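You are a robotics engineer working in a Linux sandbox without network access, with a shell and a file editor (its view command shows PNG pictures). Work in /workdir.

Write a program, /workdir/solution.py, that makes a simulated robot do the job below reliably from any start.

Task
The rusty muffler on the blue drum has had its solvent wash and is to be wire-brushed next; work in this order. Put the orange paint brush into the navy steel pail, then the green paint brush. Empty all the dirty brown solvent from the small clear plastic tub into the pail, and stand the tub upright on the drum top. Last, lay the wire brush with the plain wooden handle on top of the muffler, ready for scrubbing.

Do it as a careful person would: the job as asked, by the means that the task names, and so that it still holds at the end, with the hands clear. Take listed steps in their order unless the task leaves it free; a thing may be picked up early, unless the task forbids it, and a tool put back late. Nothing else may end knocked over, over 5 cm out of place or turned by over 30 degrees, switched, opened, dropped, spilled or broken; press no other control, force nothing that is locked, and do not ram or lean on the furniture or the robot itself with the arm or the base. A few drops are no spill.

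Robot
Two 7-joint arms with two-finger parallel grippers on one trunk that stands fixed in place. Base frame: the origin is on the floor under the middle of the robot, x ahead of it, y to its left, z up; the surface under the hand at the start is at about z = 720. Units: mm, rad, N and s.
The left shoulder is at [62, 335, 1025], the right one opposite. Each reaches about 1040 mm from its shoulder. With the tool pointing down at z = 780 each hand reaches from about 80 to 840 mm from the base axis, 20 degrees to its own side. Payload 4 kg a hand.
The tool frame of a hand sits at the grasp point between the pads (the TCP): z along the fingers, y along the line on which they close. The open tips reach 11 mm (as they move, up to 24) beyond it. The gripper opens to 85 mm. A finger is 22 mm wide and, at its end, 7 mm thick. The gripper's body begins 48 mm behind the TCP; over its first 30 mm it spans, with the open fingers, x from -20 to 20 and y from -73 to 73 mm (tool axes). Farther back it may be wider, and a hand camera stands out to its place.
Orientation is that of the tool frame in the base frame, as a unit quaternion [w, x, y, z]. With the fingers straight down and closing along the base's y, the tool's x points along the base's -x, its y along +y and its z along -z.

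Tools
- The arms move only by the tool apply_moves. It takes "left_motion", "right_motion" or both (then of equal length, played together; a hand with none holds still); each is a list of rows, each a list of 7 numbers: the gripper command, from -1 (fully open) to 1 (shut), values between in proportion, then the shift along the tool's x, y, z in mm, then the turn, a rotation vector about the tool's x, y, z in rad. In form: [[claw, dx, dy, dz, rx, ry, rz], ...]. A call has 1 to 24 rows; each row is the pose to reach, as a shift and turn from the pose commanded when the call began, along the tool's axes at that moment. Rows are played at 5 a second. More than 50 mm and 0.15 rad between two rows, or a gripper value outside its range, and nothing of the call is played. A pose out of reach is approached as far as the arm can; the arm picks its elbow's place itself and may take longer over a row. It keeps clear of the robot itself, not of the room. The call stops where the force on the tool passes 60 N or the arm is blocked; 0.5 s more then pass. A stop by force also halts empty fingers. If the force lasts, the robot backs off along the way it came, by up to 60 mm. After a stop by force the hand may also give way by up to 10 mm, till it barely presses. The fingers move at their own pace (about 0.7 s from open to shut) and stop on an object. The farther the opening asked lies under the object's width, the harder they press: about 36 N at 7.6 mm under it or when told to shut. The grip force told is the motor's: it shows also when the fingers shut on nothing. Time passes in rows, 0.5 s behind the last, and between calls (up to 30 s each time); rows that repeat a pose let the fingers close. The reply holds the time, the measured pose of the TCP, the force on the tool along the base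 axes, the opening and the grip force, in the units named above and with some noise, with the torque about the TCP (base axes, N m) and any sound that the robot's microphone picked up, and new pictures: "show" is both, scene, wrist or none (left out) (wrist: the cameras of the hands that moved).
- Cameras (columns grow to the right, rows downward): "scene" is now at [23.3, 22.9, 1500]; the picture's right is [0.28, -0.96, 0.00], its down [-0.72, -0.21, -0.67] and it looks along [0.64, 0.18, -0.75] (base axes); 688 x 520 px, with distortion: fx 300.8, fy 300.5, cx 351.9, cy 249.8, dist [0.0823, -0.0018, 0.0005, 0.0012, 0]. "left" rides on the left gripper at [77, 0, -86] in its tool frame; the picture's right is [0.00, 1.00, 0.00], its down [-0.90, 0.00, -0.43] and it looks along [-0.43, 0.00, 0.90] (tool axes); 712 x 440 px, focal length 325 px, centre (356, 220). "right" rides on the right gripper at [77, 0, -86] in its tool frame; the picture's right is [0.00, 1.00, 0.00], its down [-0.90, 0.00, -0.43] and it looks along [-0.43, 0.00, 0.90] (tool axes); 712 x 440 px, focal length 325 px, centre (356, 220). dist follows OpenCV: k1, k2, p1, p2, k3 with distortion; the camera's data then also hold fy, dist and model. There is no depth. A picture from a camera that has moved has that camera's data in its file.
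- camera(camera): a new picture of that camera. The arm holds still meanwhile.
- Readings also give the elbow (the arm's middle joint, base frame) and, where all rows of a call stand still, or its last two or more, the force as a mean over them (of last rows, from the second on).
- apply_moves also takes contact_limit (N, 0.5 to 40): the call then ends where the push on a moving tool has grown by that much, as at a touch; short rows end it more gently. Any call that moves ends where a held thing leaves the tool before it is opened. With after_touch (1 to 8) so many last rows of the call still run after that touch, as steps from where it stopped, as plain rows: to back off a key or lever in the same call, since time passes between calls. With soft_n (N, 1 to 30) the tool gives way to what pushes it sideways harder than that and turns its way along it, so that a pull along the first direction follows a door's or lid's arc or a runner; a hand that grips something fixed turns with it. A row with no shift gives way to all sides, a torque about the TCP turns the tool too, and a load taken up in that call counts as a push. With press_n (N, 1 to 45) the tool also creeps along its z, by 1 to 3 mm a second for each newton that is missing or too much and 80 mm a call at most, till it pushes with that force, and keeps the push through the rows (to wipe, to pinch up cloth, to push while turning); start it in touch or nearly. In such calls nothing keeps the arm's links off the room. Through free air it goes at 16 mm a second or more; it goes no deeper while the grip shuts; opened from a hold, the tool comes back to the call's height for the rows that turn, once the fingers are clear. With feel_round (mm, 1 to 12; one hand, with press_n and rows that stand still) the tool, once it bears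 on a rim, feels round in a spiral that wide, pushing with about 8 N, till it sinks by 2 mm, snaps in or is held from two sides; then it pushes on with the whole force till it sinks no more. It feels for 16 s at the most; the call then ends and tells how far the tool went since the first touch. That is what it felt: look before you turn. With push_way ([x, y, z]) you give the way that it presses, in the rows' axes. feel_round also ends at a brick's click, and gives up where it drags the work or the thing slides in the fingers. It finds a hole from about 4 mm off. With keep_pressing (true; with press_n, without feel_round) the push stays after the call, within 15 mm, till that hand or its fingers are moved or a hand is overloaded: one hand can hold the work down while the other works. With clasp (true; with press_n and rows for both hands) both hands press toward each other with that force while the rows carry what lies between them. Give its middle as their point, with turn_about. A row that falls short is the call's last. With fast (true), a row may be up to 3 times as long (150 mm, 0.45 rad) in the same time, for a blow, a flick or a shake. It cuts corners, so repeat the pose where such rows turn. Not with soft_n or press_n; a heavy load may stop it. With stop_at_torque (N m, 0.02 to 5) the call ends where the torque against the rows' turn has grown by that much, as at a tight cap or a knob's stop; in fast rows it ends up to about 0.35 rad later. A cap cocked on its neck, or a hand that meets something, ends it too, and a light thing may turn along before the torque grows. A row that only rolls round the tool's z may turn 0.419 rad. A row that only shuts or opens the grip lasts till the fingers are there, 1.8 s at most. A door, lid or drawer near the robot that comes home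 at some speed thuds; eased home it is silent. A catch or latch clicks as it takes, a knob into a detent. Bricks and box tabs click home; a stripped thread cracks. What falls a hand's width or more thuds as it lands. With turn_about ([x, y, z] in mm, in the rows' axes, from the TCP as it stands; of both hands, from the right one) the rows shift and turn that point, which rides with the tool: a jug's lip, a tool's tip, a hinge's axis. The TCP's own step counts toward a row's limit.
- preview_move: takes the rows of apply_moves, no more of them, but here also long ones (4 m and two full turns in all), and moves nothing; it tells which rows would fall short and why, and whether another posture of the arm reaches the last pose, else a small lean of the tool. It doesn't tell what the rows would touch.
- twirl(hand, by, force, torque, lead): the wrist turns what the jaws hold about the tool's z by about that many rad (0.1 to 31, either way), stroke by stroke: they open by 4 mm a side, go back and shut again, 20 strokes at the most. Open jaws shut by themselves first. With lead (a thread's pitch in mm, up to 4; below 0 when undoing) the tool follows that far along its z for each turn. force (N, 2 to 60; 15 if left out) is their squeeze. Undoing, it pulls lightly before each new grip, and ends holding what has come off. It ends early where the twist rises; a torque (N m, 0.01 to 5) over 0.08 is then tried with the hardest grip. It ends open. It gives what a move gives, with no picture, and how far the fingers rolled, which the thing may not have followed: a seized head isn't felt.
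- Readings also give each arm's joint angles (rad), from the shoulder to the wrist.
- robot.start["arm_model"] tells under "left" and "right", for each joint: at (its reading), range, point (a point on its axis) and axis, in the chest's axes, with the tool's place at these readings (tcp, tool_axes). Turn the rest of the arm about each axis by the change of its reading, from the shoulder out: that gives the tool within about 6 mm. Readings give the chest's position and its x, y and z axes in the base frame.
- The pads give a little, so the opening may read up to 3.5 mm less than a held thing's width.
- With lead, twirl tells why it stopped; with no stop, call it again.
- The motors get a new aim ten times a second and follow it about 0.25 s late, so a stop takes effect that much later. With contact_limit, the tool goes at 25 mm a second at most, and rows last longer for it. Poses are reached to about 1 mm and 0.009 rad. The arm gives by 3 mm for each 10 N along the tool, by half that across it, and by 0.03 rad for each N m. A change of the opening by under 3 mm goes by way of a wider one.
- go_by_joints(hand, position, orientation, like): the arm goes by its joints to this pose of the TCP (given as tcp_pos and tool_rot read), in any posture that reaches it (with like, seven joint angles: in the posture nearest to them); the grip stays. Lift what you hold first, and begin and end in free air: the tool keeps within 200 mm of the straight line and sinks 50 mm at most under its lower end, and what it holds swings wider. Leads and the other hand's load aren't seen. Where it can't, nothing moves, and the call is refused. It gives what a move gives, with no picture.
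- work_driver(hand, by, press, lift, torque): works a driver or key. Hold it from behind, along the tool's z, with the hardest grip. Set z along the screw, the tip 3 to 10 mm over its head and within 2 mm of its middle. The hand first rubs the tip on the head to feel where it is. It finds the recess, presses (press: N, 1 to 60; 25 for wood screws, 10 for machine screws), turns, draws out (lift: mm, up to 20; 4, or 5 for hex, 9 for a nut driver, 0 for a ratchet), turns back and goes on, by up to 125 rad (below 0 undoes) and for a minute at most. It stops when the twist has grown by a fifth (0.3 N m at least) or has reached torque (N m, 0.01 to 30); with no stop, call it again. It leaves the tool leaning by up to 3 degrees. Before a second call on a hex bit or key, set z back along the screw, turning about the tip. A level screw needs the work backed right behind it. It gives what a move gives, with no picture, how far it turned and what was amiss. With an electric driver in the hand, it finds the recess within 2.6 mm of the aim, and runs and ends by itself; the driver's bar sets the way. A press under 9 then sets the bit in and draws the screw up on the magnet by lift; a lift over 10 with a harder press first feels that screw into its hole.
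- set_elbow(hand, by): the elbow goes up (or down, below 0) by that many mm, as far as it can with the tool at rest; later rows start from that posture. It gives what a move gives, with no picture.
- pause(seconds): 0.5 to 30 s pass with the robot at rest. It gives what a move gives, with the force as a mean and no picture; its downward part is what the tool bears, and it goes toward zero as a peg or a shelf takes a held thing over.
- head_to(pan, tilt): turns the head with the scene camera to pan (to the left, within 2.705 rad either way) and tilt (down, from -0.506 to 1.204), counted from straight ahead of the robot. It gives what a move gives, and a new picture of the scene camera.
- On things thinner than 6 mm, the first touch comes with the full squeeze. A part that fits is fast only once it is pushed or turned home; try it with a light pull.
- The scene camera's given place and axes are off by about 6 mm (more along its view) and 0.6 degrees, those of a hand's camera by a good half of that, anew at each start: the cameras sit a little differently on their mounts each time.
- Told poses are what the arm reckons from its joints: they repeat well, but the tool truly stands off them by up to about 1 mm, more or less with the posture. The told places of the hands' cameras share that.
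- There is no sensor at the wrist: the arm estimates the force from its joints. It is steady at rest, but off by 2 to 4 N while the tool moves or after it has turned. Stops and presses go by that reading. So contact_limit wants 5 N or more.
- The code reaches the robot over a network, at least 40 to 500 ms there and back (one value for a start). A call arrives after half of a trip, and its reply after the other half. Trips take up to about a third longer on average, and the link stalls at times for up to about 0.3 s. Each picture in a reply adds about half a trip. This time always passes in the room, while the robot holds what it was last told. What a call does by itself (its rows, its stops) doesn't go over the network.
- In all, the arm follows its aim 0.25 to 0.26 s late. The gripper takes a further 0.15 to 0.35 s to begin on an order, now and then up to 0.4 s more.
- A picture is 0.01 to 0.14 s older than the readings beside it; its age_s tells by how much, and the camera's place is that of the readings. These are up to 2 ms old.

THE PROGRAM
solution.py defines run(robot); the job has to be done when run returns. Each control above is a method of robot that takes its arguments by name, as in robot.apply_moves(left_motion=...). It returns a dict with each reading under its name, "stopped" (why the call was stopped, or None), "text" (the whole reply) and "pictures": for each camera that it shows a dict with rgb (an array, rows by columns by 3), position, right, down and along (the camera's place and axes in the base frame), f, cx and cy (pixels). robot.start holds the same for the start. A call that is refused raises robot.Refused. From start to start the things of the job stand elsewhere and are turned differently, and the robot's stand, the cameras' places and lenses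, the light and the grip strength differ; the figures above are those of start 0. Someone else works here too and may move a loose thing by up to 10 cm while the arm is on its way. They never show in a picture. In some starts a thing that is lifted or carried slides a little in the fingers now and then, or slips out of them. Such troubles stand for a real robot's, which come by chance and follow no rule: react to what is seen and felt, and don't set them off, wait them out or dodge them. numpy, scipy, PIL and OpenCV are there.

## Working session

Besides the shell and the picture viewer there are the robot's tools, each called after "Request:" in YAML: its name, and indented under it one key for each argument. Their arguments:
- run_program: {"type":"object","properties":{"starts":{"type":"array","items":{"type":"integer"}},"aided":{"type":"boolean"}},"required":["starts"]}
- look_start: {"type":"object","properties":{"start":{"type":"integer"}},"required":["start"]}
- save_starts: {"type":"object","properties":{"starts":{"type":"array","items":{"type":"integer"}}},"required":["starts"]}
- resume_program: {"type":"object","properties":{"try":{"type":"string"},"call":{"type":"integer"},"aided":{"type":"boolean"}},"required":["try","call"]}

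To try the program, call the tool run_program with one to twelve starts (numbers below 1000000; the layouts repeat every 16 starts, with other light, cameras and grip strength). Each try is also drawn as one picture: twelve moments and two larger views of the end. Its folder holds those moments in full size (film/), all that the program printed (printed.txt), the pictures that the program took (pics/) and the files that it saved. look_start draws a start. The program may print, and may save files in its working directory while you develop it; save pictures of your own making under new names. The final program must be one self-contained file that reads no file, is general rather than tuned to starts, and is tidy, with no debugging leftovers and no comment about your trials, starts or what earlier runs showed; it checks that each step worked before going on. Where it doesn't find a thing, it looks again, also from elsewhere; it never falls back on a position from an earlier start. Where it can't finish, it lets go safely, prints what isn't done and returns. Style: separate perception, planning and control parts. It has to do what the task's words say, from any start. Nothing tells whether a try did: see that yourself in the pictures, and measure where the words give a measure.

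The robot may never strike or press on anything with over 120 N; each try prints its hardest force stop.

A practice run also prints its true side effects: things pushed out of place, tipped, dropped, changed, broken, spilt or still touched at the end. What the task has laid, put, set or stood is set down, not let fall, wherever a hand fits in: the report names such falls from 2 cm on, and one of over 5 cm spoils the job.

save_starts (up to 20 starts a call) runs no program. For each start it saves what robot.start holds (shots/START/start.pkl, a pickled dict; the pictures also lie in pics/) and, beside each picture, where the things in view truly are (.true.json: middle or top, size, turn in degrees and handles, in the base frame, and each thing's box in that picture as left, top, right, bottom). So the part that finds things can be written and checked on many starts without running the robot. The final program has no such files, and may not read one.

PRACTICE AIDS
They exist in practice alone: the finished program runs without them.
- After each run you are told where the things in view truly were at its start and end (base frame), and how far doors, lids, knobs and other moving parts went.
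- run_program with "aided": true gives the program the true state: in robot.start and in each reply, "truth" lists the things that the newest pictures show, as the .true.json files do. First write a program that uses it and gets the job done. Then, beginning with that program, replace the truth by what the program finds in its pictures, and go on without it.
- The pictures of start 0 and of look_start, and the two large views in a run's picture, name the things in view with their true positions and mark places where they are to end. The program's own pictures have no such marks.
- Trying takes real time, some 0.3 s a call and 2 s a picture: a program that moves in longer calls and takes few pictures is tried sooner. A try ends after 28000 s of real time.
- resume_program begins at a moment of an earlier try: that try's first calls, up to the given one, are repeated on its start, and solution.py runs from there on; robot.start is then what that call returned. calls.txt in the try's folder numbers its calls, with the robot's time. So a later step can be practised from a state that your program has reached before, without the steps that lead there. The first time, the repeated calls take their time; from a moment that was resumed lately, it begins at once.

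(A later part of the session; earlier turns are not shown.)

```bash
cd /workdir && cat src/2_perception.py src/4_control.py
```

```text
# ======================================================================================
# Perception
# ======================================================================================

class View:
    """A picture with its camera. Give a hand's opening, and its fingers are masked out."""

    def __init__(self, picture, correction=np.eye(4), opening=None):
        self.told = np.eye(4)
        self.told[:3] = np.array([picture[key] for key in ("right", "down", "along", "position")], float).T
        self.pose = self.told @ correction
        self.focal = np.array([picture["f"], picture.get("fy", picture["f"])])
        self.centre = np.array([picture["cx"], picture["cy"]]) - 0.5
        self.distortion = picture.get("dist", np.zeros(5))
        self.rgb = np.asarray(picture["rgb"], np.uint8)
        self.smooth = (cv2.GaussianBlur(self.rgb.astype(np.float32), (0, 0), 0.8) + 10) / 255
        self.free = np.ones(self.rgb.shape[:2], np.uint8)
        if opening is not None:
            self._mask_fingers(opening)

    def _mask_fingers(self, opening):
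        half, reach = opening / 2, finger_reach(opening)
        boxes = [((-11, 11), (half, half + 8), (reach - 38, reach)),
                 ((-19, 19), (half, half + 24), (-48, reach - 38)),
                 ((-20, 20), (half, 73), (-75, reach - 58)),
                 ((-20, 20), (0, 73), (-75, -50))]
        tool = self.told @ inverse(CAMERA_MOUNT)
        for box, side in product(boxes, (1, -1)):
            corners = self.pixels(carry(tool, np.array(list(product(*box))) * [1, side, 1]))
            cv2.fillConvexPoly(self.free, cv2.convexHull(corners.astype(np.int32)), 0)
        self.free = cv2.erode(self.free, np.ones((21, 21), np.uint8))

    def pixels(self, points):
        local = (points - self.pose[:3, 3]) @ self.pose[:3, :3]
        x, y = np.moveaxis(np.clip(local[..., :2] / np.maximum(local[..., 2:], 1e-6), -3, 3), -1, 0)
        k1, k2, p1, p2, k3 = self.distortion
        r = x * x + y * y
        radial = 1 + r * (k1 + r * (k2 + r * k3))
        bent = [x * radial + 2 * p1 * x * y + p2 * (r + 2 * x * x), y * radial + 2 * p2 * x * y + p1 * (r + 2 * y * y)]
        return np.stack(bent, -1) * self.focal + self.centre

    def shade(self, colour):
        """How much each pixel has of a colour, which is a function of red, green and blue."""
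        return np.where(self.free > 0, colour(*np.moveaxis(self.smooth, -1, 0)), np.nan)

    def sample(self, image, points):
        """The image's values where these points show; NaN where they are out of sight."""
        return map_coordinates(image, np.moveaxis(self.pixels(points), -1, 0)[::-1], order=1, cval=np.nan)

    def pixel_size(self, point):
        return np.linalg.norm(point - self.pose[:3, 3]) / self.focal[0]


def edges(corners, spacing, closed=True):
    """Points and normals (n, 6) along a line of corners; the thing's colour lies to its left."""
    corners = np.asarray(corners, float)
    found = []
    for a, b in zip(corners, np.roll(corners, -1, 0) if closed else corners[1:]):
        length = np.linalg.norm((b - a)[:2])
        count = max(1, round(length / spacing))
        normal = np.array([b[1] - a[1], a[0] - b[0], 0]) / length
        found += [np.r_[a + (b - a) * (k + 0.5) / count, normal] for k in range(count)]
    return np.array(found)


def profile_edges(profile, z, spacing):
    return edges([(x, -w, z) for x, w in profile] + [(x, w, z) for x, w in profile[::-1]], spacing)


def stick_edges(profile):
    """The edges of a long, plain thing. They lie closer at its ends, which alone tell where it lies lengthwise."""
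    ends = [edges([(x, -np.sign(x) * width, 0), (x, np.sign(x) * width, 0)], 3, closed=False)
            for x, width in (profile[0], profile[-1])]
    return np.vstack([profile_edges(profile, 0, 6), *ends])


def band_edges(inner, outer, spacing):
    return np.vstack([edges(outer, spacing), edges(inner[::-1], spacing)])


def muffler_edges():
    line = MUFFLER_PIPE * [1, 1, 0]
    right = np.cross(np.gradient(line, axis=0), [0, 0, 1])
    right *= MUFFLER_PIPE[:, 2:] / np.linalg.norm(right, axis=1, keepdims=True)
    return np.vstack([edges(rectangle(*MUFFLER_HALF[:2]), 14), edges(line + right, 18, closed=False),
                      edges((line - right)[::-1], 18, closed=False)])


@dataclass(frozen=True, eq=False, repr=False)
class Outline:
    """How a thing is known: by edges across which a colour drops."""
    name: str
    edges: np.ndarray
    colour: object
    contrast: float             # the least drop that counts as an edge
    depth: float                # how far to either side of an edge the colour is taken
    z: float                    # the height of its frame as it stands
    area: tuple                 # where to search: x from, x to, y from, y to
    period: float = 360.0       # it looks the same after this turn; 0 if it is round
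    slack: float = 2.5          # how far an edge may lie off the outline
    enough: float = 0.8         # the share of the edges in sight that has to be there
    flank: float = 0.0          # the height of its sides, which show from aslant
    leans: tuple = ()           # how it may lean, as poses in the frame that it has when level


def brightness(r, g, b):
    return np.log(r * g * b) / 3


def pale_wood(r, g, b):
    return np.log(r * g / b ** 1.3)


OUTLINES = {
    ORANGE: Outline(ORANGE.name, profile_edges(ORANGE.profile, 2, 4),
                    lambda r, g, b: np.maximum(np.minimum(r - b, 2 * (r - g)), 0.04),
                    0.06, 3.5, BENCH_Z + BRUSH_HALF_THICKNESS, BENCH_AREA, slack=3),
    GREEN: Outline(GREEN.name, profile_edges(GREEN.profile, 2, 5),
                   lambda r, g, b: np.maximum(1.3 * (g - np.maximum(r, b)), 0.04),
                   0.06, 3.5, BENCH_Z + BRUSH_HALF_THICKNESS, BENCH_AREA, slack=3),
}
PAIL = Outline("pail", band_edges(circle(PAIL_INNER), circle(PAIL_OUTER), 20), lambda r, g, b: np.log(r ** 1.5 / b),
               0.12, 3.0, PAIL_RIM_Z, BENCH_AREA, period=0, enough=0.6)
DRUM = Outline("drum", band_edges(circle(DRUM_INNER), circle(DRUM_OUTER), 50), lambda r, g, b: np.log(b / r),
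               0.12, 6.0, DRUM_RIM_Z, DRUM_AREA, period=0, slack=5, enough=0.4)
SOLVENT = Outline("tub of solvent", edges(rectangle(*TUB_FOOT, SOLVENT_DEPTH), 6),
                  lambda r, g, b: np.log(r ** 0.5 / g / b),
                  0.28, 3.5, BENCH_Z, DRUM_AREA, period=180, slack=3.5, enough=0.62)
TUB = Outline("tub", band_edges(rectangle(*np.add(TUB_RIM, 0.5), TUB_RIM_Z),
                                rectangle(*np.add(TUB_RIM, 5.5), TUB_RIM_Z), 8), brightness,
              0.03, 2.0, BENCH_Z, DRUM_AREA, period=180, slack=1.5, enough=0.55,
              leans=tuple(shift(z=TUB_RIM_Z + 8) @ turn(x=roll) @ shift(z=-TUB_RIM_Z) for roll in (-10, 10)))
WIRE_BRUSH = Outline("wire brush", stick_edges(WIRE_TOP_PROFILE), pale_wood,
                     0.18, 4.0, BENCH_Z + 28, DRUM_AREA, enough=0.72, flank=9)
WIRE_BRUSH_ON_SIDE = Outline("toppled wire brush", stick_edges(WIRE_SIDE_PROFILE), pale_wood,
                             0.18, 4.0, BENCH_Z + 15, DRUM_AREA, period=180, enough=0.72, flank=16)
WIRE_OUTLINES = WIRE_BRUSH, WIRE_BRUSH_ON_SIDE
MUFFLER = Outline("muffler", muffler_edges(), lambda r, g, b: np.log(r * b / g ** 2),
                  0.05, 8.0, BENCH_Z + MUFFLER_HALF[2], DRUM_AREA, slack=8, enough=0.66, flank=20)

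SEARCH_CELL = 3.0


def search(view, outline, area, z):
    """The few level poses at which the outline matches the picture best."""
    points, normals = outline.edges[:, :3], outline.edges[:, 3:]
    size = np.linalg.norm(points[:, :2], axis=1).max()
    depth = max(outline.depth, SEARCH_CELL)
    border = int((size + depth) / SEARCH_CELL) + 2
    xs, ys = (low + SEARCH_CELL * np.arange(-border, (high - low) // SEARCH_CELL + border)
              for low, high in (area[:2], area[2:]))
    plane = np.stack(np.broadcast_arrays(xs[:, None], ys[None], z + points[:, 2].mean()), -1)
    top = view.sample(view.shade(outline.colour), plane).astype(np.float32) / (2 * outline.contrast)
    rows, columns = len(xs) - 2 * border, len(ys) - 2 * border
    peaks = []
    for yaw in np.arange(0, outline.period or 1, np.degrees(2.5 * depth / size)):
        cells = [np.rint(carry(turn(z=yaw), points + side * depth * normals)[:, :2] / SEARCH_CELL).astype(int) + border
                 for side in (-1, 1)]
        score = np.zeros((rows, columns), np.float32)
        for (i, j), (k, m) in zip(*cells):
            drop = top[i:i + rows, j:j + columns] - top[k:k + rows, m:m + columns]
            score += np.clip(cv2.patchNaNs(drop, 0), -1, 1)
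        i, j = np.unravel_index(score.argmax(), score.shape)
        peaks.append((-score[i, j], shift(xs[i + border], ys[j + border], z) @ turn(z=yaw)))
    return [pose for _, pose in unlike(peaks, 20, 20)[:3]]


def fit(view, outline, pose, reach=8.0):
    """Shifts and turns the outline in its plane, onto the picture's edges.

    Gives its pose, the share of its edges that are in sight and the share that are there.
    """
    image = view.shade(outline.colour)
    points, normals = outline.edges[:, :3], outline.edges[:, 3:]
    facing_away = np.sum((points - carry(inverse(pose), view.pose[None, :3, 3])) * normals, axis=1)
    points = points + np.outer(np.sign(facing_away), [0, 0, outline.flank / 2])
    tangents = np.cross([0, 0, 1], normals)
    pixel = view.pixel_size(pose[:3, 3])
    slack = outline.slack + 0.7 * pixel
    stride = max(outline.depth, 2.2 * pixel) / 8
    kernel = np.sin(np.linspace(-np.pi, np.pi, 25))
    kernel /= np.abs(kernel).sum() / 2
    for span in (slack + reach, slack + reach, slack + reach / 2, 2 * slack, 2 * slack):
        count = int(span / stride) + 1
        offsets = stride * np.arange(-count - 12, count + 13)
        across = view.sample(image, carry(pose, points[:, None] + offsets[:, None] * normals[:, None]))
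        drops = -np.lib.stride_tricks.sliding_window_view(across, len(kernel), axis=1) @ kernel
        in_sight = np.isfinite(drops[:, count])
        drops = np.nan_to_num(drops, nan=-1.0)
        miss = stride * (drops.argmax(1) - count)
        strong = in_sight & (drops.max(1) > outline.contrast)
        sheets = np.cross(tangents, points - carry(inverse(pose), view.pose[None, :3, 3]))
        sheets /= np.linalg.norm(sheets, axis=1, keepdims=True)
        errors = miss * np.sum(sheets * normals, axis=1)
        slopes = np.c_[sheets[:, :2], np.radians(np.cross(points, sheets)[:, 2])]
        step = np.zeros(3)
        for scale in (span, span / 2, span / 4, slack / 2):
            weighted = slopes.T * strong / (1 + ((errors - slopes @ step) / scale) ** 2)
            step = np.linalg.solve(weighted @ slopes + 0.3 * np.eye(3), weighted @ errors)
        pose = pose @ shift(*step[:2]) @ turn(z=step[2])
    return pose, in_sight.mean(), np.mean(strong & (np.abs(miss) <= slack))


def locate(view, outline, guess=None, least_in_sight=0.6, possible=lambda pose: True):
    """The pose of a thing, or None.

    With a guess, it is sought nearby at that height and slope, and another place has to match clearly better.
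    """
    def matches(poses, bonus=0.0):
        fits = [fit(view, outline, pose) for pose in poses]
        return [(there - 0.5 * in_sight + bonus, pose) for pose, in_sight, there in fits
                if in_sight >= least_in_sight and there >= outline.enough * in_sight and possible(pose)]

    def like_guess(pose):
        flipped = outline.period == 180 and abs(wrapped(yaw_of(pose) - yaw_of(guess))) > 90
        return pose @ turn(z=180 * flipped) @ turn(y=slope_of(guess))

    if guess is None:
        found = matches(search(view, outline, outline.area, outline.z))
    else:
        x, y, z = guess[:3, 3]
        area = x - 130, x + 130, y - 130, y + 130
        nearby = [like_guess(pose) for pose in search(view, outline, area, outline.z if outline.leans else z)]
        found = (matches([guess], bonus=0.1) + matches(nearby)
                 + matches([pose @ lean for pose, lean in product(nearby, outline.leans)], bonus=-0.03))
    return max(found, key=lambda match: match[0])[1] if found else None


def holds_solvent(view, tub):
    """Whether brown solvent shows in the tub at this pose."""
    _, in_sight, there = fit(view, SOLVENT, tub)
    return there > SOLVENT.enough * in_sight


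def locate_wire_brush(view, guess):
    """The outline that the wire brush shows and its pose, or two Nones."""
    for outline in WIRE_OUTLINES:
        pose = locate(view, outline, guess)
        if pose is not None:
            return outline, pose
    return None, None


def triangulated(views, poses):
    """The pose of a long thing with its true height and slope, from where it seems to lie in two views."""
    eyes = np.array([view.pose[:3, 3] for view in views])
    sheets = np.array([np.cross(pose[:3, 0], pose[:3, 3] - eye) for pose, eye in zip(poses, eyes)])
    along, middle = poses[0][:3, 0], poses[0][:3, 3]
    middle, ahead = (np.linalg.solve([*sheets, along], [*np.sum(sheets * eyes, axis=1), along @ middle + step])
                     for step in (0, 1))
    axis = (ahead - middle) / np.linalg.norm(ahead - middle)
    return shift(*middle) @ turn(z=bearing(axis)) @ turn(y=-np.degrees(np.arcsin(axis[2])))


def heading_in_pail(view, brush, pail):
    """Which way the bristles of a brush in the pail point, or None if its handle doesn't show in there."""
    coloured = (np.nan_to_num(view.shade(OUTLINES[brush].colour)) > 0.13).astype(float)
    cell = 2.0
    grid = np.array([(x, y, -30) for x, y in product(np.arange(-PAIL_INNER, PAIL_INNER, cell), repeat=2)
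                     if np.hypot(x, y) < PAIL_INNER - 8])
    if np.nansum(view.sample(coloured, carry(pail, grid))) * cell ** 2 < 350:
        return None
    handle = carry(brush.rest(), OUTLINES[brush].edges[:, :3] * [1, 0.5, 0])
    return max(range(0, 360, 3),
               key=lambda heading: np.nansum(view.sample(coloured, carry(pail @ turn(z=heading), handle))))


def bench_texture(view, grid):
    """The fine pattern of the bench at the points of a grid, evened out in contrast; NaN where it is out of sight."""
    grey = view.sample(view.shade(brightness), grid).astype(np.float32)
    fine = grey - cv2.blur(cv2.patchNaNs(grey.copy(), 0), (11, 11))
    fine[cv2.dilate(np.isnan(grey).astype(np.uint8), np.ones((11, 11), np.uint8)) > 0] = np.nan
    return np.tanh(fine / 0.05)


def bench_matches(views):
    """For patches of the bench that show in two views: both cameras' poses, and the rays in their own axes."""
    cell, half, reach = 1.5, 14, 14
    xs, ys = np.arange(*BENCH_AREA[:2], cell), np.arange(*BENCH_AREA[2:], cell)
    grid = np.stack(np.broadcast_arrays(xs[:, None], ys[None], BENCH_Z), -1)
    border = half + reach
    places = list(product(*(range(border, len(axis) - border, half) for axis in (xs, ys))))
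    poses, rays = [], []
    for (a, first), (b, second) in combinations([(view, bench_texture(view, grid)) for view in views], 2):
        for i, j in places:
            patch = np.s_[i - half:i + half + 1, j - half:j + half + 1]
            if np.isnan(first[patch] + second[patch]).any():
                continue
            window = np.nan_to_num(second[i - border:i + border + 1, j - border:j + border + 1])
            likeness = cv2.matchTemplate(window, first[patch], cv2.TM_CCOEFF_NORMED)
            k, m = np.unravel_index(likeness.argmax(), likeness.shape)
            if likeness[k, m] > 0.5 and 0 < min(k, m) and max(k, m) < 2 * reach:
                before, peak, after = np.array([likeness[k - 1:k + 2, m], likeness[k, m - 1:m + 2]]).T
                offset = np.array([k, m]) - reach + (after - before) / (4 * peak - 2 * (before + after) + 1e-9)
                poses.append([a.pose, b.pose])
                rays.append([carry(inverse(a.pose), [grid[i, j]]),
                             carry(inverse(b.pose), [grid[i, j] + np.r_[cell * offset, 0]])])
    return np.reshape(poses, (-1, 2, 4, 4)), np.reshape(rays, (-1, 2, 3))


def mount_correction(views):
    """How a hand's camera sits off its told pose, or None: rays to the same patch have to meet on the bench."""
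    def misses(change):
        cameras = poses @ shift(*change[:3]) @ turn(*change[3:])
        ways = np.einsum("nkij,nkj->nki", cameras[..., :3, :3], rays)
        hits = cameras[..., :2, 3] + ways[..., :2] * (BENCH_Z - cameras[..., 2, 3:]) / ways[..., 2:]
        return np.r_[np.diff(hits, axis=1).ravel(), change / usual]

    poses, rays = bench_matches(views)
    if len(poses) < 40:
        return None
    usual = np.array([4, 4, 4, 0.4, 0.4, 0.4])
    change = np.zeros(6)
    for scale in (4, 1.5, 0.5):
        change = least_squares(misses, change, x_scale=usual, loss="cauchy", f_scale=scale).x
    return shift(*change[:3]) @ turn(*change[3:])


# ======================================================================================
# Control
# ======================================================================================

FULL_OPENING = 85.0
MOST_ROWS = 24
# A pace is the mean mm and degrees for each row.
BRISK, STEADY, GENTLE, CREEPING, POURING = (30, 5.0), (20, 3.0), (6, 1.5), (2, 1.0), (10, 1.6)
TOUCH_FORCE = 6.0
HEAD_TILT_LIMIT = 1.2


class Hand:
    """Moves one hand and keeps its newest readings."""

    def __init__(self, robot, side):
        self.robot, self.side = robot, side
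        self.arm = Arm(robot.start, side)
        self.readings = robot.start
        self.correction = None          # of the camera's pose, once it is known
        self.asked_opening = FULL_OPENING
        self.held_width = None          # the opening on what the fingers hold
        self.free_opening = FULL_OPENING        # the opening before the last grip
        self.trail = []                 # the poses since then

    @property
    def pose(self):
        pose = shift(*self.readings[f"{self.side}_tcp_pos"])
        pose[:3, :3] = Rotation.from_quat(np.roll(self.readings[f"{self.side}_tool_rot"], -1)).as_matrix()
        return pose

    @property
    def joints(self):
        return np.array(self.readings[f"{self.side}_joint angles"])

    @property
    def opening(self):
        return self.readings[f"{self.side}_opening"]

    @property
    def holding(self):
        return self.held_width is not None

    def look(self):
        picture = self.robot.camera(camera=self.side)["pictures"][self.side]
        return View(picture, np.eye(4) if self.correction is None else self.correction, self.opening)

    def best(self, options):
        """The best of the options from where the arm stands."""
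        way = best_from_here(options, self.pose, self.joints)
        if way is None:
            raise Setback(f"the {self.side} arm has no way on from its posture")
        return way

    def _play(self, poses, **limits):
        """Plays one row for each pose. Gives why the call was stopped, or None."""
        steps = inverse(self.pose) @ np.array(poses)
        claw = np.full(len(steps), 1 - 2 * self.asked_opening / FULL_OPENING)
        rows = np.c_[claw, steps[:, :3, 3], Rotation.from_matrix(steps[:, :3, :3]).as_rotvec()].round(5)
        self.readings = self.robot.apply_moves(**{f"{self.side}_motion": rows.tolist()}, **limits)
        stopped = self.readings["stopped"]
        self.trail += poses[:np.add(*apart(np.array(poses), self.pose)).argmin() + 1]
        if self.holding and (self.opening < 0.35 * self.held_width or "left the tool" in (stopped or "")):
            self.held_width = None
            raise Setback("it slipped out of the fingers")
        return stopped

    def _follow(self, path, pace, **limits):
        """Goes through the path's poses, easing in and out of each call. Gives why it was stopped, or None."""
        keys = np.array([self.pose] + list(path))
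        gaps, twists = apart(keys[:-1], keys[1:])
        marks = np.r_[0, np.cumsum(np.maximum(gaps / pace[0], twists / pace[1]) + 1e-6)]
        calls = int(np.ceil(marks[-1] / MOST_ROWS))
        times = np.linspace(0, 1, max(2, int(np.ceil(marks[-1] / calls))) + 1)[1:]
        for call in range(calls):
            places = np.interp((call + times ** 2 * (3 - 2 * times)) / calls * marks[-1], marks, range(len(marks)))
            legs = np.minimum(places.astype(int), len(keys) - 2)
            poses = [blend(keys[leg], keys[leg + 1], place - leg) for leg, place in zip(legs, places)]
            stopped = self._play(poses, **limits)
            if stopped:
                return stopped
            if not close_to(self.pose, poses[-1], 12, 4):
                raise Setback(f"the {self.side} arm fell short")
        return None

    def move(self, *path, pace=BRISK):
        stopped = self._follow(path, pace)
        if stopped:
            raise Setback(stopped)

    def feel_to(self, goal, pace=CREEPING, near=14.0):
        """Creeps to the goal or to a touch, and gives the distance that is left.

        The force reading wanders, so a stop counts as a touch only near the goal, or if the next try gets no farther.
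        """
        left = np.inf
        for _ in range(4):
            stopped = self._follow([goal], pace, contact_limit=TOUCH_FORCE)
            before, left = left, apart(self.pose, goal)[0]
            if not stopped or before - left < 4 or left < near:
                break
        return left

    def swing(self, pose, joints):
        """Takes the empty hand through free air to a pose, in the given posture."""
        self.rise()
        turned = np.roll(Rotation.from_matrix(pose[:3, :3]).as_quat(), 1)
        try:
            self.readings = self.robot.go_by_joints(hand=self.side, position=pose[:3, 3].tolist(),
                                                    orientation=turned.tolist(), like=joints.tolist())
        except self.robot.Refused:
            self.move(pose)
        if not close_to(self.pose, pose, 12, 4):
            raise Setback(f"the {self.side} arm didn't get there")

    def rise(self):
        """Goes up till the fingers are over the pail's rim, and on to the safe height."""
        lift = SAFE_Z - self.pose[2, 3]
        if lift > 10:
            inward = -turn(z=self.arm.bearing_to(self.pose))[:2, 0]
            up = at_height(self.pose, max(self.pose[2, 3], PAIL_RIM_Z + 50))
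            options = [Option(self.arm, [up, shift(*inward * back, lift) @ self.pose], abs(back) / 200)
                       for back in (60, 0, 120, -60)]
            self.move(*(best_from_here(options, self.pose, self.joints) or options[0]).path)

    def open_to(self, opening):
        if opening != self.asked_opening:
            self.asked_opening, self.held_width = opening, None
            self._play([self.pose] * 2)

    def grip(self, narrowest, widest):
        """Shuts the fingers on a thing whose width lies in this range."""
        self.free_opening = self.asked_opening
        self.open_to(0.0)
        self.wait(0.4)
        if not narrowest <= self.opening <= widest:
            raise Setback(f"the fingers shut to {self.opening} mm")
        self.held_width, self.trail = self.opening, [self.pose]

    def let_go(self, opening):
        """Opens the fingers a little and draws them off the thing."""
        self.open_to(opening)
        self.move(self.pose @ shift(z=-25), pace=GENTLE)

    def set_down(self, pose, opening):
        """Lowers the held thing to this pose and on till it bears, and lets go of it there."""
        if self.feel_to(shift(z=-15) @ pose, near=32) < 2:
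            raise Setback("nothing bears it there")
        self.let_go(opening)

    def put_back(self):
        """Takes the held thing back the way it came, and sets it down."""
        origin, *way = self.trail
        self.move(*[pose for pose in way[::-1] if not close_to(pose, origin, 25, 10)], shift(z=25) @ origin,
                  pace=STEADY)
        self.feel_to(origin)
        self.let_go(self.free_opening)

    def wait(self, seconds):
        self._play([self.pose] * round(5 * seconds))
```

```bash
cd /workdir && cat src/3_planning.py | head -c 29500
```

```text
# ======================================================================================
# Planning
# ======================================================================================

SAFE_Z = 1030.0                 # an empty hand may swing freely at this height


class Arm:
    """An arm's kinematics, for stacks of joint angles (n, 7)."""
    LEVER = 300.0               # weighs lengths against angles

    def __init__(self, start, side):
        model = start["arm_model"][side]
        chest = shift(*start["chest position"])
        chest[:3, :3] = np.transpose(start["chest axes"])
        self.side = side
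        self.home = np.array(model["at"])
        self.low, self.high = np.transpose(model["range"])
        self.points = carry(chest, model["point"])
        self.axes = np.array(model["axis"]) @ chest[:3, :3].T
        self.axes /= np.linalg.norm(self.axes, axis=1, keepdims=True)
        self.crosses = [np.cross(np.eye(3), axis) for axis in self.axes]
        self.tool = chest @ shift(*model["tcp"])
        self.tool[:3, :3] = Rotation.from_matrix(chest[:3, :3] @ np.transpose(model["tool_axes"])).as_matrix()
        self.shoulder = self.points[1]

    def bearing_to(self, pose):
        return bearing(pose[:3, 3] - self.shoulder)

    def forward(self, joints):
        """The tool's poses, and the joints' points and axes."""
        rotation, offset = np.tile(np.eye(3), (len(joints), 1, 1)), np.zeros((len(joints), 3))
        points, axes = [], []
        for point, axis, cross, angle in zip(self.points, self.axes, self.crosses, (joints - self.home).T):
            points.append(rotation @ point + offset)
            axes.append(rotation @ axis)
            angle = angle[:, None, None]
            rotation = rotation @ (np.eye(3) + np.sin(angle) * cross + (1 - np.cos(angle)) * (cross @ cross))
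            offset = points[-1] - rotation @ point
        moved = np.tile(np.eye(4), (len(joints), 1, 1))
        moved[:, :3, :3], moved[:, :3, 3] = rotation, offset
        return moved @ self.tool, np.stack(points, 1), np.stack(axes, 1)

    def toward(self, joints, goals, rounds):
        """Goes toward the goals by the least joint motion, as the real arm does."""
        for _ in range(rounds):
            tool, points, axes = self.forward(joints)
            twist = Rotation.from_matrix(goals[..., :3, :3] @ np.swapaxes(tool[:, :3, :3], 1, 2)).as_rotvec()
            error = np.c_[(goals[..., :3, 3] - tool[:, :3, 3]) / self.LEVER, twist]
            slopes = np.concatenate([np.cross(axes, tool[:, None, :3, 3] - points) / self.LEVER, axes], 2)
            step = (slopes @ np.linalg.solve(np.swapaxes(slopes, 1, 2) @ slopes + 5e-4 * np.eye(6), error[..., None]))
            joints = joints + step[..., 0] / np.maximum(1, 2 * np.abs(step).max(1))
        return joints

    def strain(self, joints, goals):
        """How awkward postures are; infinite where they miss the goal, pass a limit or crowd the robot."""
        tool, points, _ = self.forward(joints)
        gap, twist = apart(tool, goals)
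        margin = np.minimum(joints - self.low, self.high - joints).min(1)
        elbow, wrist = points[:, 3], points[:, 5]
        parts = np.stack([elbow, (elbow + wrist) / 2, wrist, (wrist + tool[:, :3, 3]) / 2, tool[:, :3, 3]], 1)
        posts = np.array([[0, 0], self.shoulder[:2] * [1, -1]])         # the trunk and the other shoulder
        room = np.linalg.norm(parts[:, :, None, :2] - posts, axis=-1).min((1, 2))
        strain = (np.maximum(0, 1 - margin / 0.6) ** 2 * 3 + np.maximum(0, 300 - room) / 100
                  + np.maximum(0, 1150 - elbow[:, 2]) / 100 + np.maximum(0, 0.3 - np.abs(joints[:, 5])))
        possible = (gap < 3) & (twist < 1) & (margin > 0.08) & (room > 190) & (elbow[:, 2] > 980)
        return np.where(possible, strain, np.inf)

    def postures(self, goal, count=5):
        """Some unlike, easy postures that reach the goal."""
        joints = np.random.default_rng(0).uniform(self.low, self.high, (80, 7)) * [0.4, 0.6, 0.4, 1, 0.4, 1, 1]
        joints = wrapped(self.toward(joints, goal, 25), 2 * np.pi)
        costs = self.strain(joints, goal) + 0.2 * np.abs(joints[:, [0, 2, 4]]).sum(1)
        chosen = []
        for index in np.argsort(costs)[:np.isfinite(costs).sum()]:
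            if all(np.abs(joints[index] - other).max() > 0.5 for other in chosen):
                chosen.append(joints[index])
        return chosen[:count]

    def path_costs(self, joints, paths):
        """What it takes to follow paths (n, k, 4, 4) from these postures; infinite where the arm can't."""
        joints = np.array(joints, float)
        worst, travel = np.zeros(len(joints)), np.zeros(len(joints))
        for a, b in zip(np.swapaxes(paths, 0, 1), np.swapaxes(paths, 0, 1)[1:]):
            gap, twist = apart(a, b)
            steps = int(max(gap.max() / 50, twist.max() / 10)) + 1
            for step in range(1, steps + 1):
                live = np.isfinite(worst)
                if not live.any():
                    return worst
                goals = blend(a[live], b[live], step / steps)
                reached = self.toward(joints[live], goals, 3)
                travel[live] += np.abs(reached - joints[live]).max(1)
                worst[live] = np.maximum(worst[live], self.strain(reached, goals))
                joints[live] = reached
        return worst + 0.05 * travel


@dataclass
class Option:
    """One way to do a step: the tool's path, how little it is liked, and what the step needs to know of it."""
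    arm: Arm
    path: list
    cost: float = 0.0
    choice: object = None
    joints: np.ndarray = field(default=None, repr=False)      # the posture to begin in


def cheapest(options):
    """Of options that have their first postures, the best that the arms can follow, or None."""
    best, least = None, np.inf
    for arm in dict.fromkeys(option.arm for option in options):
        own = [option for option in options if option.arm is arm]
        costs = arm.path_costs([option.joints for option in own], np.array([option.path for option in own]))
        costs += [option.cost for option in own]
        if costs.min() < least:
            best, least = own[costs.argmin()], costs.min()
    return best


def best_from_here(options, pose, joints):
    """The best of the options for an arm that stands at this pose, or None."""
    best = cheapest([Option(option.arm, [pose] + option.path, option.cost, option, joints) for option in options])
    return best and best.choice


def best_from_any_posture(options):
    """The best of the options, with the posture to begin it in, or None."""
    postures, placed = {}, []
    for option in options:
        key = option.arm, option.path[0].tobytes()
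        if key not in postures:
            postures[key] = option.arm.postures(option.path[0])
        placed += [Option(option.arm, option.path, option.cost + 0.05 * rank, option.choice, joints)
                   for rank, joints in enumerate(postures[key])]
    return cheapest(placed)


def avoiding(options, grips):
    """The options, with those liked less that would grip as one of these grips did."""
    for option, grip in product(options, grips):
        option.cost += 2 * any(close_to(pose, grip, 20, 30) for pose in option.path[:3])
    return options


def pointing(yaw, pitch):
    """The tool pointing down with its camera toward a bearing; the pitch swings the fingers that way."""
    return turn(z=yaw) @ turn(y=-pitch) @ turn(x=180)


def fingertips(yaw, pitch):
    """The tool pointing so, with the tips of its nearly shut fingers standing on the origin."""
    corner_drop = FINGER_HALF_WIDTH * abs(np.sin(np.radians(pitch)))
    return shift(z=corner_drop) @ pointing(yaw, pitch) @ shift(z=-PINCH_DEPTH)


def viewpoint(point, yaw, pitch, distance):
    """The tool's pose from which its camera sees a point in the part of the picture that the fingers leave free."""
    sight = CAMERA_MOUNT @ turn(x=12) @ shift(z=distance)
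    return shift(*point) @ pointing(yaw, pitch) @ shift(*-sight[:3, 3])


def view_options(arm, point, distance, yaws):
    options = []
    for yaw, pitch in product(yaws, (15, 0, 30, 42, 54)):
        pose = viewpoint(point, yaw, pitch, distance)
        options.append(Option(arm, [at_height(pose, max(SAFE_Z, pose[2, 3])), pose], abs(pitch - 15) / 30))
    return options


def orbit_options(arm, tool, thing):
    """Moves that turn the tool about a thing's x axis, for a second look at it; the nearer the robot the better."""
    poses = [thing @ turn(x=angle) @ inverse(thing) @ tool for angle in (-24, 24, -16, 16)]
    return [Option(arm, [pose], np.linalg.norm(pose[:2, 3]) / 50) for pose in poses]


def placed(pose, spheres):
    """Takes spheres (x, y, z, radius) out of the frame of a pose."""
    return np.c_[carry(pose, spheres[:, :3]), spheres[:, 3]]


def gap_between(spheres, others):
    return (cdist(spheres[:, :3], others[:, :3]) - spheres[:, 3:] - others[:, 3]).min(initial=np.inf)


def gap_to_wall(spheres, rim, inner, outer):
    """The gap between spheres and the round wall under a rim."""
    half = (outer - inner) / 2
    local = spheres[:, :3] - rim[:3, 3]
    beside = np.maximum(np.abs(np.linalg.norm(local[:, :2], axis=1) - inner - half) - half, 0)
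    return (np.hypot(beside, np.maximum(local[:, 2] - 2, 0)) - spheres[:, 3]).min()


def crowding(gap, liked=20.0):
    """The cost of a gap: 0 if it is as wide as liked, 1 at a touch."""
    return max(0.0, 1 - gap / liked)


def muffler_spheres():
    half_x, half_y, radius = MUFFLER_HALF
    box = [(x * (half_x - radius), y * (half_y - radius), 0, radius + 3)
           for x, y in product(np.linspace(-1, 1, 5), repeat=2)]
    pipe = np.vstack([np.linspace(a, b, 5) for a, b in zip(MUFFLER_PIPE, MUFFLER_PIPE[1:])])
    return np.vstack([box, np.insert(pipe, 2, 0, axis=1)])


def tub_spheres():
    points = np.vstack([edges(rectangle(*TUB_FOOT, 4), 15), edges(rectangle(*TUB_RIM, TUB_RIM_Z / 2), 15),
                        edges(rectangle(*TUB_RIM, TUB_RIM_Z), 15)])[:, :3]
    return np.c_[points, np.full(len(points), 3.0)]


TUB_SPHERES = tub_spheres()
SHAPES = {MUFFLER: muffler_spheres(), TUB: TUB_SPHERES,
          WIRE_BRUSH: np.array([(x, 0, -6, 15) for x in np.linspace(-105, 105, 15)]),
          **{outline: brush.spheres() for brush, outline in OUTLINES.items()}}


def pick_path(grip):
    return [at_height(backed_off(grip, 150), SAFE_Z), backed_off(grip, 110), grip]


def points_away(arm, grip):
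    """Whether the fingers point away from the arm's shoulder, as they must to reach far."""
    return abs(wrapped(bearing(grip[:, 2]) - arm.bearing_to(grip))) < 70


def backed_off(grip, distance):
    """The pose above a grip, and part of the way back along the fingers."""
    return shift(*(grip[:3, 2] * [-0.8, -0.8, 0] + [0, 0, 1]) * distance) @ grip


def delivery(arm, lead, target, finish, cost=0.0):
    """The option to take a held thing along the lead and then through poses given in a target's frame."""
    return Option(arm, lead + [target @ pose for pose in finish], cost, finish)


# ---- Paint brushes

BRUSH_OPENING, BRUSH_RELEASE = 40.0, 34.0
BRUSH_LIFT = 40.0
BRUSH_CARRY_Z = PAIL_RIM_Z + 70
BRUSH_DESCENT = ((22, PAIL_DEPTH + 35, 42), (16, 90, 40), (11, 25, 32))      # off the wall, off the floor, least slope


@dataclass
class Bench:
    """What is in the way on the bench."""
    pail: np.ndarray
    drum: np.ndarray
    around: np.ndarray          # the spheres of the other things

    def gap_to_pail(self, spheres):
        return gap_to_wall(spheres, self.pail, 0, PAIL_OUTER)

    def gap(self, spheres):
        return min(self.gap_to_pail(spheres), gap_to_wall(spheres, self.drum, 0, DRUM_OUTER),
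                   gap_between(spheres, self.around))

    def room_for(self, grip, opening=BRUSH_OPENING):
        """The least gap that the hand has on its way down to a grip."""
        hand = hand_spheres(opening)
        return self.gap(np.vstack([placed(backed_off(grip, distance), hand) for distance in (0, 35, 70, 110)]))

    def bears(self, spheres):
        return (spheres[:, :2] > self.drum[:2, 3] + BENCH_CORNER).all()


def brush_grasp(along=0, lean=15, camera=180):
    """Pinches the handle with the fingertips just off the bench. The hand leans toward the bearing of its camera."""
    return shift(along, 0, 1 - BRUSH_HALF_THICKNESS) @ fingertips(camera, -lean)


def brush_finishes(brush, grasp, inside):
    """Ways (cost, tool's poses) into the pail: steeply down, bristles first, then flatter till the brush spans it.

    They keep clear of the wall and of the spheres inside; all is in the pail's frame.
    """
    descent = [brush.over_floor(off_wall, lift, max(slope, slope_of(brush.rest()) + 4))
               for off_wall, lift, slope in BRUSH_DESCENT] + [brush.rest()]
    swept = descent + [blend(a, b, 0.5) for a, b in zip(descent[1:], descent[2:])]
    hand = np.vstack([placed(pose @ grasp, hand_spheres(BRUSH_RELEASE)) for pose in swept])
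    both = np.vstack([hand, *(placed(pose, brush.spheres()) for pose in swept)])
    finishes = []
    for heading in range(0, 360, 15):
        gaps = gap_to_wall(hand, np.eye(4), PAIL_INNER, PAIL_OUTER), gap_between(placed(turn(z=heading), both), inside)
        if min(gaps) > 0:
            finishes.append((3 * sum(map(crowding, gaps)), [turn(z=heading) @ pose @ grasp for pose in descent]))
    return finishes


def brush_carry_options(arm, pose, grasp, pail, finishes):
    """Paths from where a brush lies or is held, over the rim and down into the pail."""
    options = []
    start = np.r_[pose[:2, 3], max(pose[2, 3], BRUSH_CARRY_Z)]
    for cost, finish in finishes:
        above = pail @ finish[0] @ inverse(grasp)
        short_way = wrapped(yaw_of(above) - yaw_of(pose))
        for swing in (short_way, short_way - np.copysign(360, short_way)):
            if abs(swing) < 250:
                lead = [shift(*start + share * (above[:3, 3] - start)) @ turn(z=yaw_of(pose) + share * swing)
                        @ turn(y=np.interp(share ** 2, (0, 1), (slope_of(pose), slope_of(above)))) @ grasp
                        for share in (0, 0.25, 0.5, 0.75)]
                options.append(delivery(arm, lead, pail, finish, cost))
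    return options


def brush_pick_options(arms, brush, pose, bench, inside):
    """Whole paths from over the bench into the pail, for the grasps that leave the most room; none if it is cramped."""
    if bench.gap_to_pail(placed(pose, brush.spheres())) < 3:
        return []
    grasps = []
    for along, lean in product((0, brush.belly), (15, 25, 7, -3)):
        grasp = brush_grasp(along, lean)
        gap = bench.room_for(pose @ grasp)
        finishes = brush_finishes(brush, grasp, inside)
        if gap > 0 and finishes:
            grasps.append((2 * crowding(gap) + abs(lean - 15) / 25 + abs(along) / 30, grasp, finishes))
    grasps.sort(key=lambda item: item[0] + min(cost for cost, _ in item[2]))
    return [Option(arm, pick_path(pose @ grasp) + way.path, cost + way.cost, grasp)
            for (cost, grasp, finishes), arm in product(grasps[:4], arms)
            for way in brush_carry_options(arm, pose, grasp, bench.pail, finishes)]


def can_take(arms, brush, pose, bench, inside):
    """Whether a hand can take a brush straight from this pose into the pail."""
    return best_from_any_posture(brush_pick_options(arms, brush, pose, bench, inside)) is not None


def free_places(arms, brush, pose, bench, inside):
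    """The nearest poses (cost, pose) on the bench from which a brush can be taken with room to spare."""
    spheres = brush.spheres()
    steps = range(-120, 121, 40)
    places = []
    for x, y, swing in product(steps, steps, (0, -30, 30, -60, 60)):
        place = shift(x, y) @ pose @ turn(z=swing)
        there = placed(place, spheres)
        if bench.bears(there) and min(bench.gap(there), bench.room_for(place @ brush_grasp())) > 15:
            places.append((np.hypot(x, y) / 100 + abs(swing) / 60, place))
    places.sort(key=lambda item: item[0])
    return list(islice(((cost, place) for cost, place in places if can_take(arms, brush, place, bench, inside)), 8))


def brush_freeing_options(arms, brush, pose, bench, inside):
    """Paths that take an awkwardly lying brush by any grasp, low over the bench to a free place."""
    spheres = brush.spheres()
    least_gap = min(0, bench.gap_to_pail(placed(pose, spheres)))
    places = free_places(arms, brush, pose, bench, inside)
    options = []
    for along, lean, camera in product((0, brush.belly), (0, 15), (0, 180)):
        grasp, opening = brush_grasp(along, lean, camera), 2 * brush.half_width(along) + 11
        gap = bench.room_for(pose @ grasp, opening)
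        both = np.vstack([spheres, placed(grasp, hand_spheres(opening))])
        for cost, place in places:
            way = [shift(z=BRUSH_LIFT) @ blend(pose, place, share) for share in np.linspace(0, 1, 5)]
            passes = all(bench.gap_to_pail(placed(step, both)) >= least_gap for step in way[1:])
            if gap > -9 and passes and bench.room_for(place @ grasp) > 5:
                path = pick_path(pose @ grasp) + [way[0] @ grasp, way[-1] @ grasp, place @ grasp]
                options += [Option(arm, path, cost + 4 * crowding(gap), (grasp, opening, place)) for arm in arms]
    return options


# ---- The tub

TUB_OPENING = 32.0
GRAVITY = 9810.0
STREAM_SPEEDS = (110.0, 210.0)                                  # with which the solvent leaves the lip, in mm/s
STREAM_OFF_RIM = 24.0
LIP_RANGE = 54                                                  # how far the lip may be off the pail's middle
TILTS = (0, 15, 30, 42, 54, 66, 78, 90, 105)                    # the stages of pouring
FLOW_BEGINS, FLOW_ENDS = TILTS.index(30), TILTS.index(78)       # between these the tub tips slowly


@dataclass
class TubHold:
    """A way to hold the tub and to pour from it."""
    grasp: np.ndarray
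    corner: np.ndarray          # the frame of the corner to pour over, with x along the held wall
    away: int                   # the sign of the turn about z that leads away from the held wall


def tub_holds():
    """Ways (cost, hold) to pinch a wall, with the hand leaning back along that wall."""
    bites = {45: 15.0, 35: 18.0, 52: 10.0}      # for each pitch, how far under the rim the TCP can get
    for quarter, side, pitch, along in product(range(4), (-1, 1), bites, (-5, -25)):
        half_x, half_y = TUB_RIM[::-1] if quarter % 2 else TUB_RIM
        frame = turn(z=90 * quarter)
        wall = shift(along, side * half_y, TUB_RIM_Z) @ turn(x=-side * TUB_TAPER)
        corner = shift(half_x - 2, -side * (half_y - 2), TUB_RIM_Z)
        yield (quarter % 2 + abs(pitch - 45) / 20 + abs(along) / 50,
               TubHold(frame @ wall @ shift(z=-bites[pitch]) @ pointing(0, pitch), frame @ corner, -side))


def top_of(inside):
    """The height over the pail's rim that clears the spheres inside."""
    return inside[:, 2:].sum(1).max(initial=10)


def pour_finish(hold, skew, heading, top):
    """The tool's poses for each tilt, with the lip over the origin and all of the tub above the top.

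    The skew is the angle between the held wall and the way that the tub tips. The fingers keep their heading.
    """
    lip = hold.corner @ turn(z=hold.away * skew)
    tool = inverse(lip) @ hold.grasp
    corners = carry(inverse(lip), np.vstack([rectangle(*TUB_FOOT), rectangle(*TUB_RIM, TUB_RIM_Z)]))
    poses = []
    for tilt in TILTS:
        lowest = carry(turn(y=tilt), corners)[:, 2].min()
        height = top + np.interp(tilt, (0, 40), (40, 24)) - lowest
        tipped = turn(y=tilt) @ tool
        poses.append(shift(z=height) @ turn(z=heading - bearing(tipped[:, 2])) @ tipped)
    return poses


def stream_spheres(hold, finish):
    """Spheres along the arcs in which the solvent falls from the lip while the tool goes through these poses."""
    arcs = np.array([(speed * np.sqrt(2 * fall / GRAVITY), 0, -fall, 4)
                     for speed, fall in product(STREAM_SPEEDS, range(45, 226, 15))])
    lips = [pose @ inverse(hold.grasp) @ hold.corner for pose in finish[FLOW_BEGINS + 1:FLOW_ENDS]]
    return np.vstack([placed(shift(*lip[:3, 3]) @ turn(z=bearing(lip[:, 2])), arcs) for lip in lips])


def lip_places(stream, inside):
    """Some unlike places (cost, pose) for the lip over the pail: the best to miss the rim and the spheres inside."""
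    rim = np.insert(circle(PAIL_INNER), 3, 0, axis=1)
    places = []
    for x, y in product(range(-LIP_RANGE, LIP_RANGE + 1, 9), repeat=2):
        falling = stream + (x, y, 0, 0)
        if np.hypot(x, y) <= LIP_RANGE and (spare := gap_between(falling, rim) - STREAM_OFF_RIM) > 0:
            places.append((4 * crowding(gap_between(falling, inside), 14) + 2 * crowding(spare), shift(x, y)))
    return unlike(places, 40, 0)


def pour_options(arm, hold, pail, inside):
    """Paths that empty the tub into the pail, past the spheres inside, off which the stream could splash."""
    options = []
    for skew, aside in product((45, 55, 65, 72), (0, -15, 15, -30)):
        finish = pour_finish(hold, skew, arm.bearing_to(pail) + aside, top_of(inside))
        options += [delivery(arm, [], pail, [place @ pose for pose in finish], cost + ((skew - 45) / 18) ** 2)
                    for cost, place in lip_places(stream_spheres(hold, finish), inside)]
    return options


def tub_lift_path(grip, top):
    """Straight off the drum, then back toward the robot and up over everything."""
    return [shift(z=45) @ grip, shift(z=45) @ backed_off(grip, top - BENCH_Z)]


def tub_grip_options(arms, tub, top, around):
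    """Paths that pinch a wall, with the fingers pointing away from the robot, and lift the tub."""
    options = []
    for (cost, hold), arm in product(tub_holds(), arms):
        grip = tub @ hold.grasp
        gap = gap_between(placed(grip, hand_spheres(TUB_OPENING)), around)
        if gap > -5 and points_away(arm, grip):
            options.append(Option(arm, pick_path(grip) + tub_lift_path(grip, top), cost + 2 * crowding(gap, 30), hold))
    return options


def room_on_drum(tub, drum):
    """The gap between the tub's foot and the drum's rim."""
    foot = carry(tub, rectangle(*TUB_FOOT)) - drum[:3, 3]
    return DRUM_INNER - np.linalg.norm(foot[:, :2], axis=1).max()


def tub_fits(tub, drum, muffler):
    """Whether the tub could stand there: on the drum, and beside the muffler."""
    beside = gap_between(placed(tub, TUB_SPHERES), placed(muffler, SHAPES[MUFFLER]))
    return min(room_on_drum(tub, drum), beside) > -20


def tub_stand_options(arm, origin, grasp, drum, around, top):
    """Paths down to the freest places on the drum near where the tub stood."""
    options = []
    for x, y in product((0, -8, 8, -20, 20, -40, 40, -70, 70, -100, 100), repeat=2):
        stand = shift(*origin[:2, 3] + (x, y), BENCH_Z) @ turn(z=yaw_of(origin))
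        spheres = np.vstack([placed(stand, TUB_SPHERES), placed(stand @ grasp, hand_spheres(TUB_OPENING))])
        gap = min(room_on_drum(stand, drum), gap_between(spheres, around))
        if gap > -8 and room_on_drum(stand, drum) > 7:
            options.append(Option(arm, tub_lift_path(stand @ grasp, top)[::-1] + [stand @ grasp],
                                  4 * crowding(gap, 16) + np.hypot(x, y) / 20, stand))
    return sorted(options, key=lambda option: option.cost)[:20]


def followed_by(options, sequels):
    """Each option joined with each of the options that a function gives for it."""
    return [Option(first.arm, first.path + second.path, first.cost + second.cost, first.choice)
            for first in options for second in sequels(first)]


# ---- The wire brush

WIRE_OPENING = 56.0
WIRE_CLEARANCE = 45.0                       # it is carried this high over the muffler
ON_MUFFLER = shift(z=MUFFLER_TOP + 20)      # where its point of balance is to lie, in the muffler's frame
WIRE_GRIP_PLACES = {WIRE_BRUSH: (42, 25, -20, -50, -70), WIRE_BRUSH_ON_SIDE: (-15, -45, -70)}
WIRE_SKEWS = (0, -13, 13, -26, 26)


@dataclass
class WireHold:
    """A way to hold the wire brush. Where the fingers come aslant, they turn it into line as they shut."""
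    approach: np.ndarray        # the grasp before they shut
    grasp: np.ndarray           # and after
    opening: float


def wire_lay_options(arm, tool, grasp, muffler):
    """Paths that lay the brush level on the muffler's box."""
    brush = tool @ inverse(grasp)
    lift = max(0, (muffler @ ON_MUFFLER)[2, 3] + WIRE_CLEARANCE - brush[2, 3])
    options = []
    for swing in range(-120, 121, 10):
        rest = ON_MUFFLER @ turn(z=yaw_of(brush) + swing - yaw_of(muffler)) @ shift(x=-WIRE_BALANCE) @ grasp
        options.append(delivery(arm, [shift(z=lift) @ tool], muffler, [shift(z=WIRE_CLEARANCE) @ rest, rest]))
    return options


def wire_grip_options(arms, outline, brush, drum, around):
    """Grips on the wood, best near the point of balance: held by its handle, the brush may droop in the fingers."""
    least_room = min(0, gap_between(placed(brush, SHAPES[WIRE_BRUSH]), around))
    options = []
    for along, yaw, pitch, skew in product(WIRE_GRIP_PLACES[outline], (0, 180), (45, 52, 35, 20), WIRE_SKEWS):
        room_below = (brush @ shift(x=along))[2, 3] - BENCH_Z - 3
        grasp = shift(along, 0, -np.clip(room_below, 10, 18)) @ fingertips(yaw, pitch)
        turned = shift(x=grasp[0, 3]) @ turn(z=skew) @ shift(x=-grasp[0, 3])
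        hold = WireHold(turned @ grasp, grasp, WIRE_OPENING + 0.6 * abs(skew))
        hand = placed(brush @ hold.approach, hand_spheres(hold.opening))
        gap = min(gap_between(hand, around), gap_to_wall(hand, drum, DRUM_INNER, DRUM_OUTER))
        if gap > -3 and gap_between(placed(brush @ turned, SHAPES[WIRE_BRUSH]), around) > least_room - 3:
            cost = (2 * crowding(gap, 8) + abs(pitch - 45) / 25 + abs(skew) / 6
                    + abs(along - WIRE_BALANCE) / 60 + 2 * (along < 0))
            options += [Option(arm, pick_path(brush @ hold.approach), cost, hold) for arm in arms
                        if points_away(arm, brush @ hold.approach)]
    return options
```

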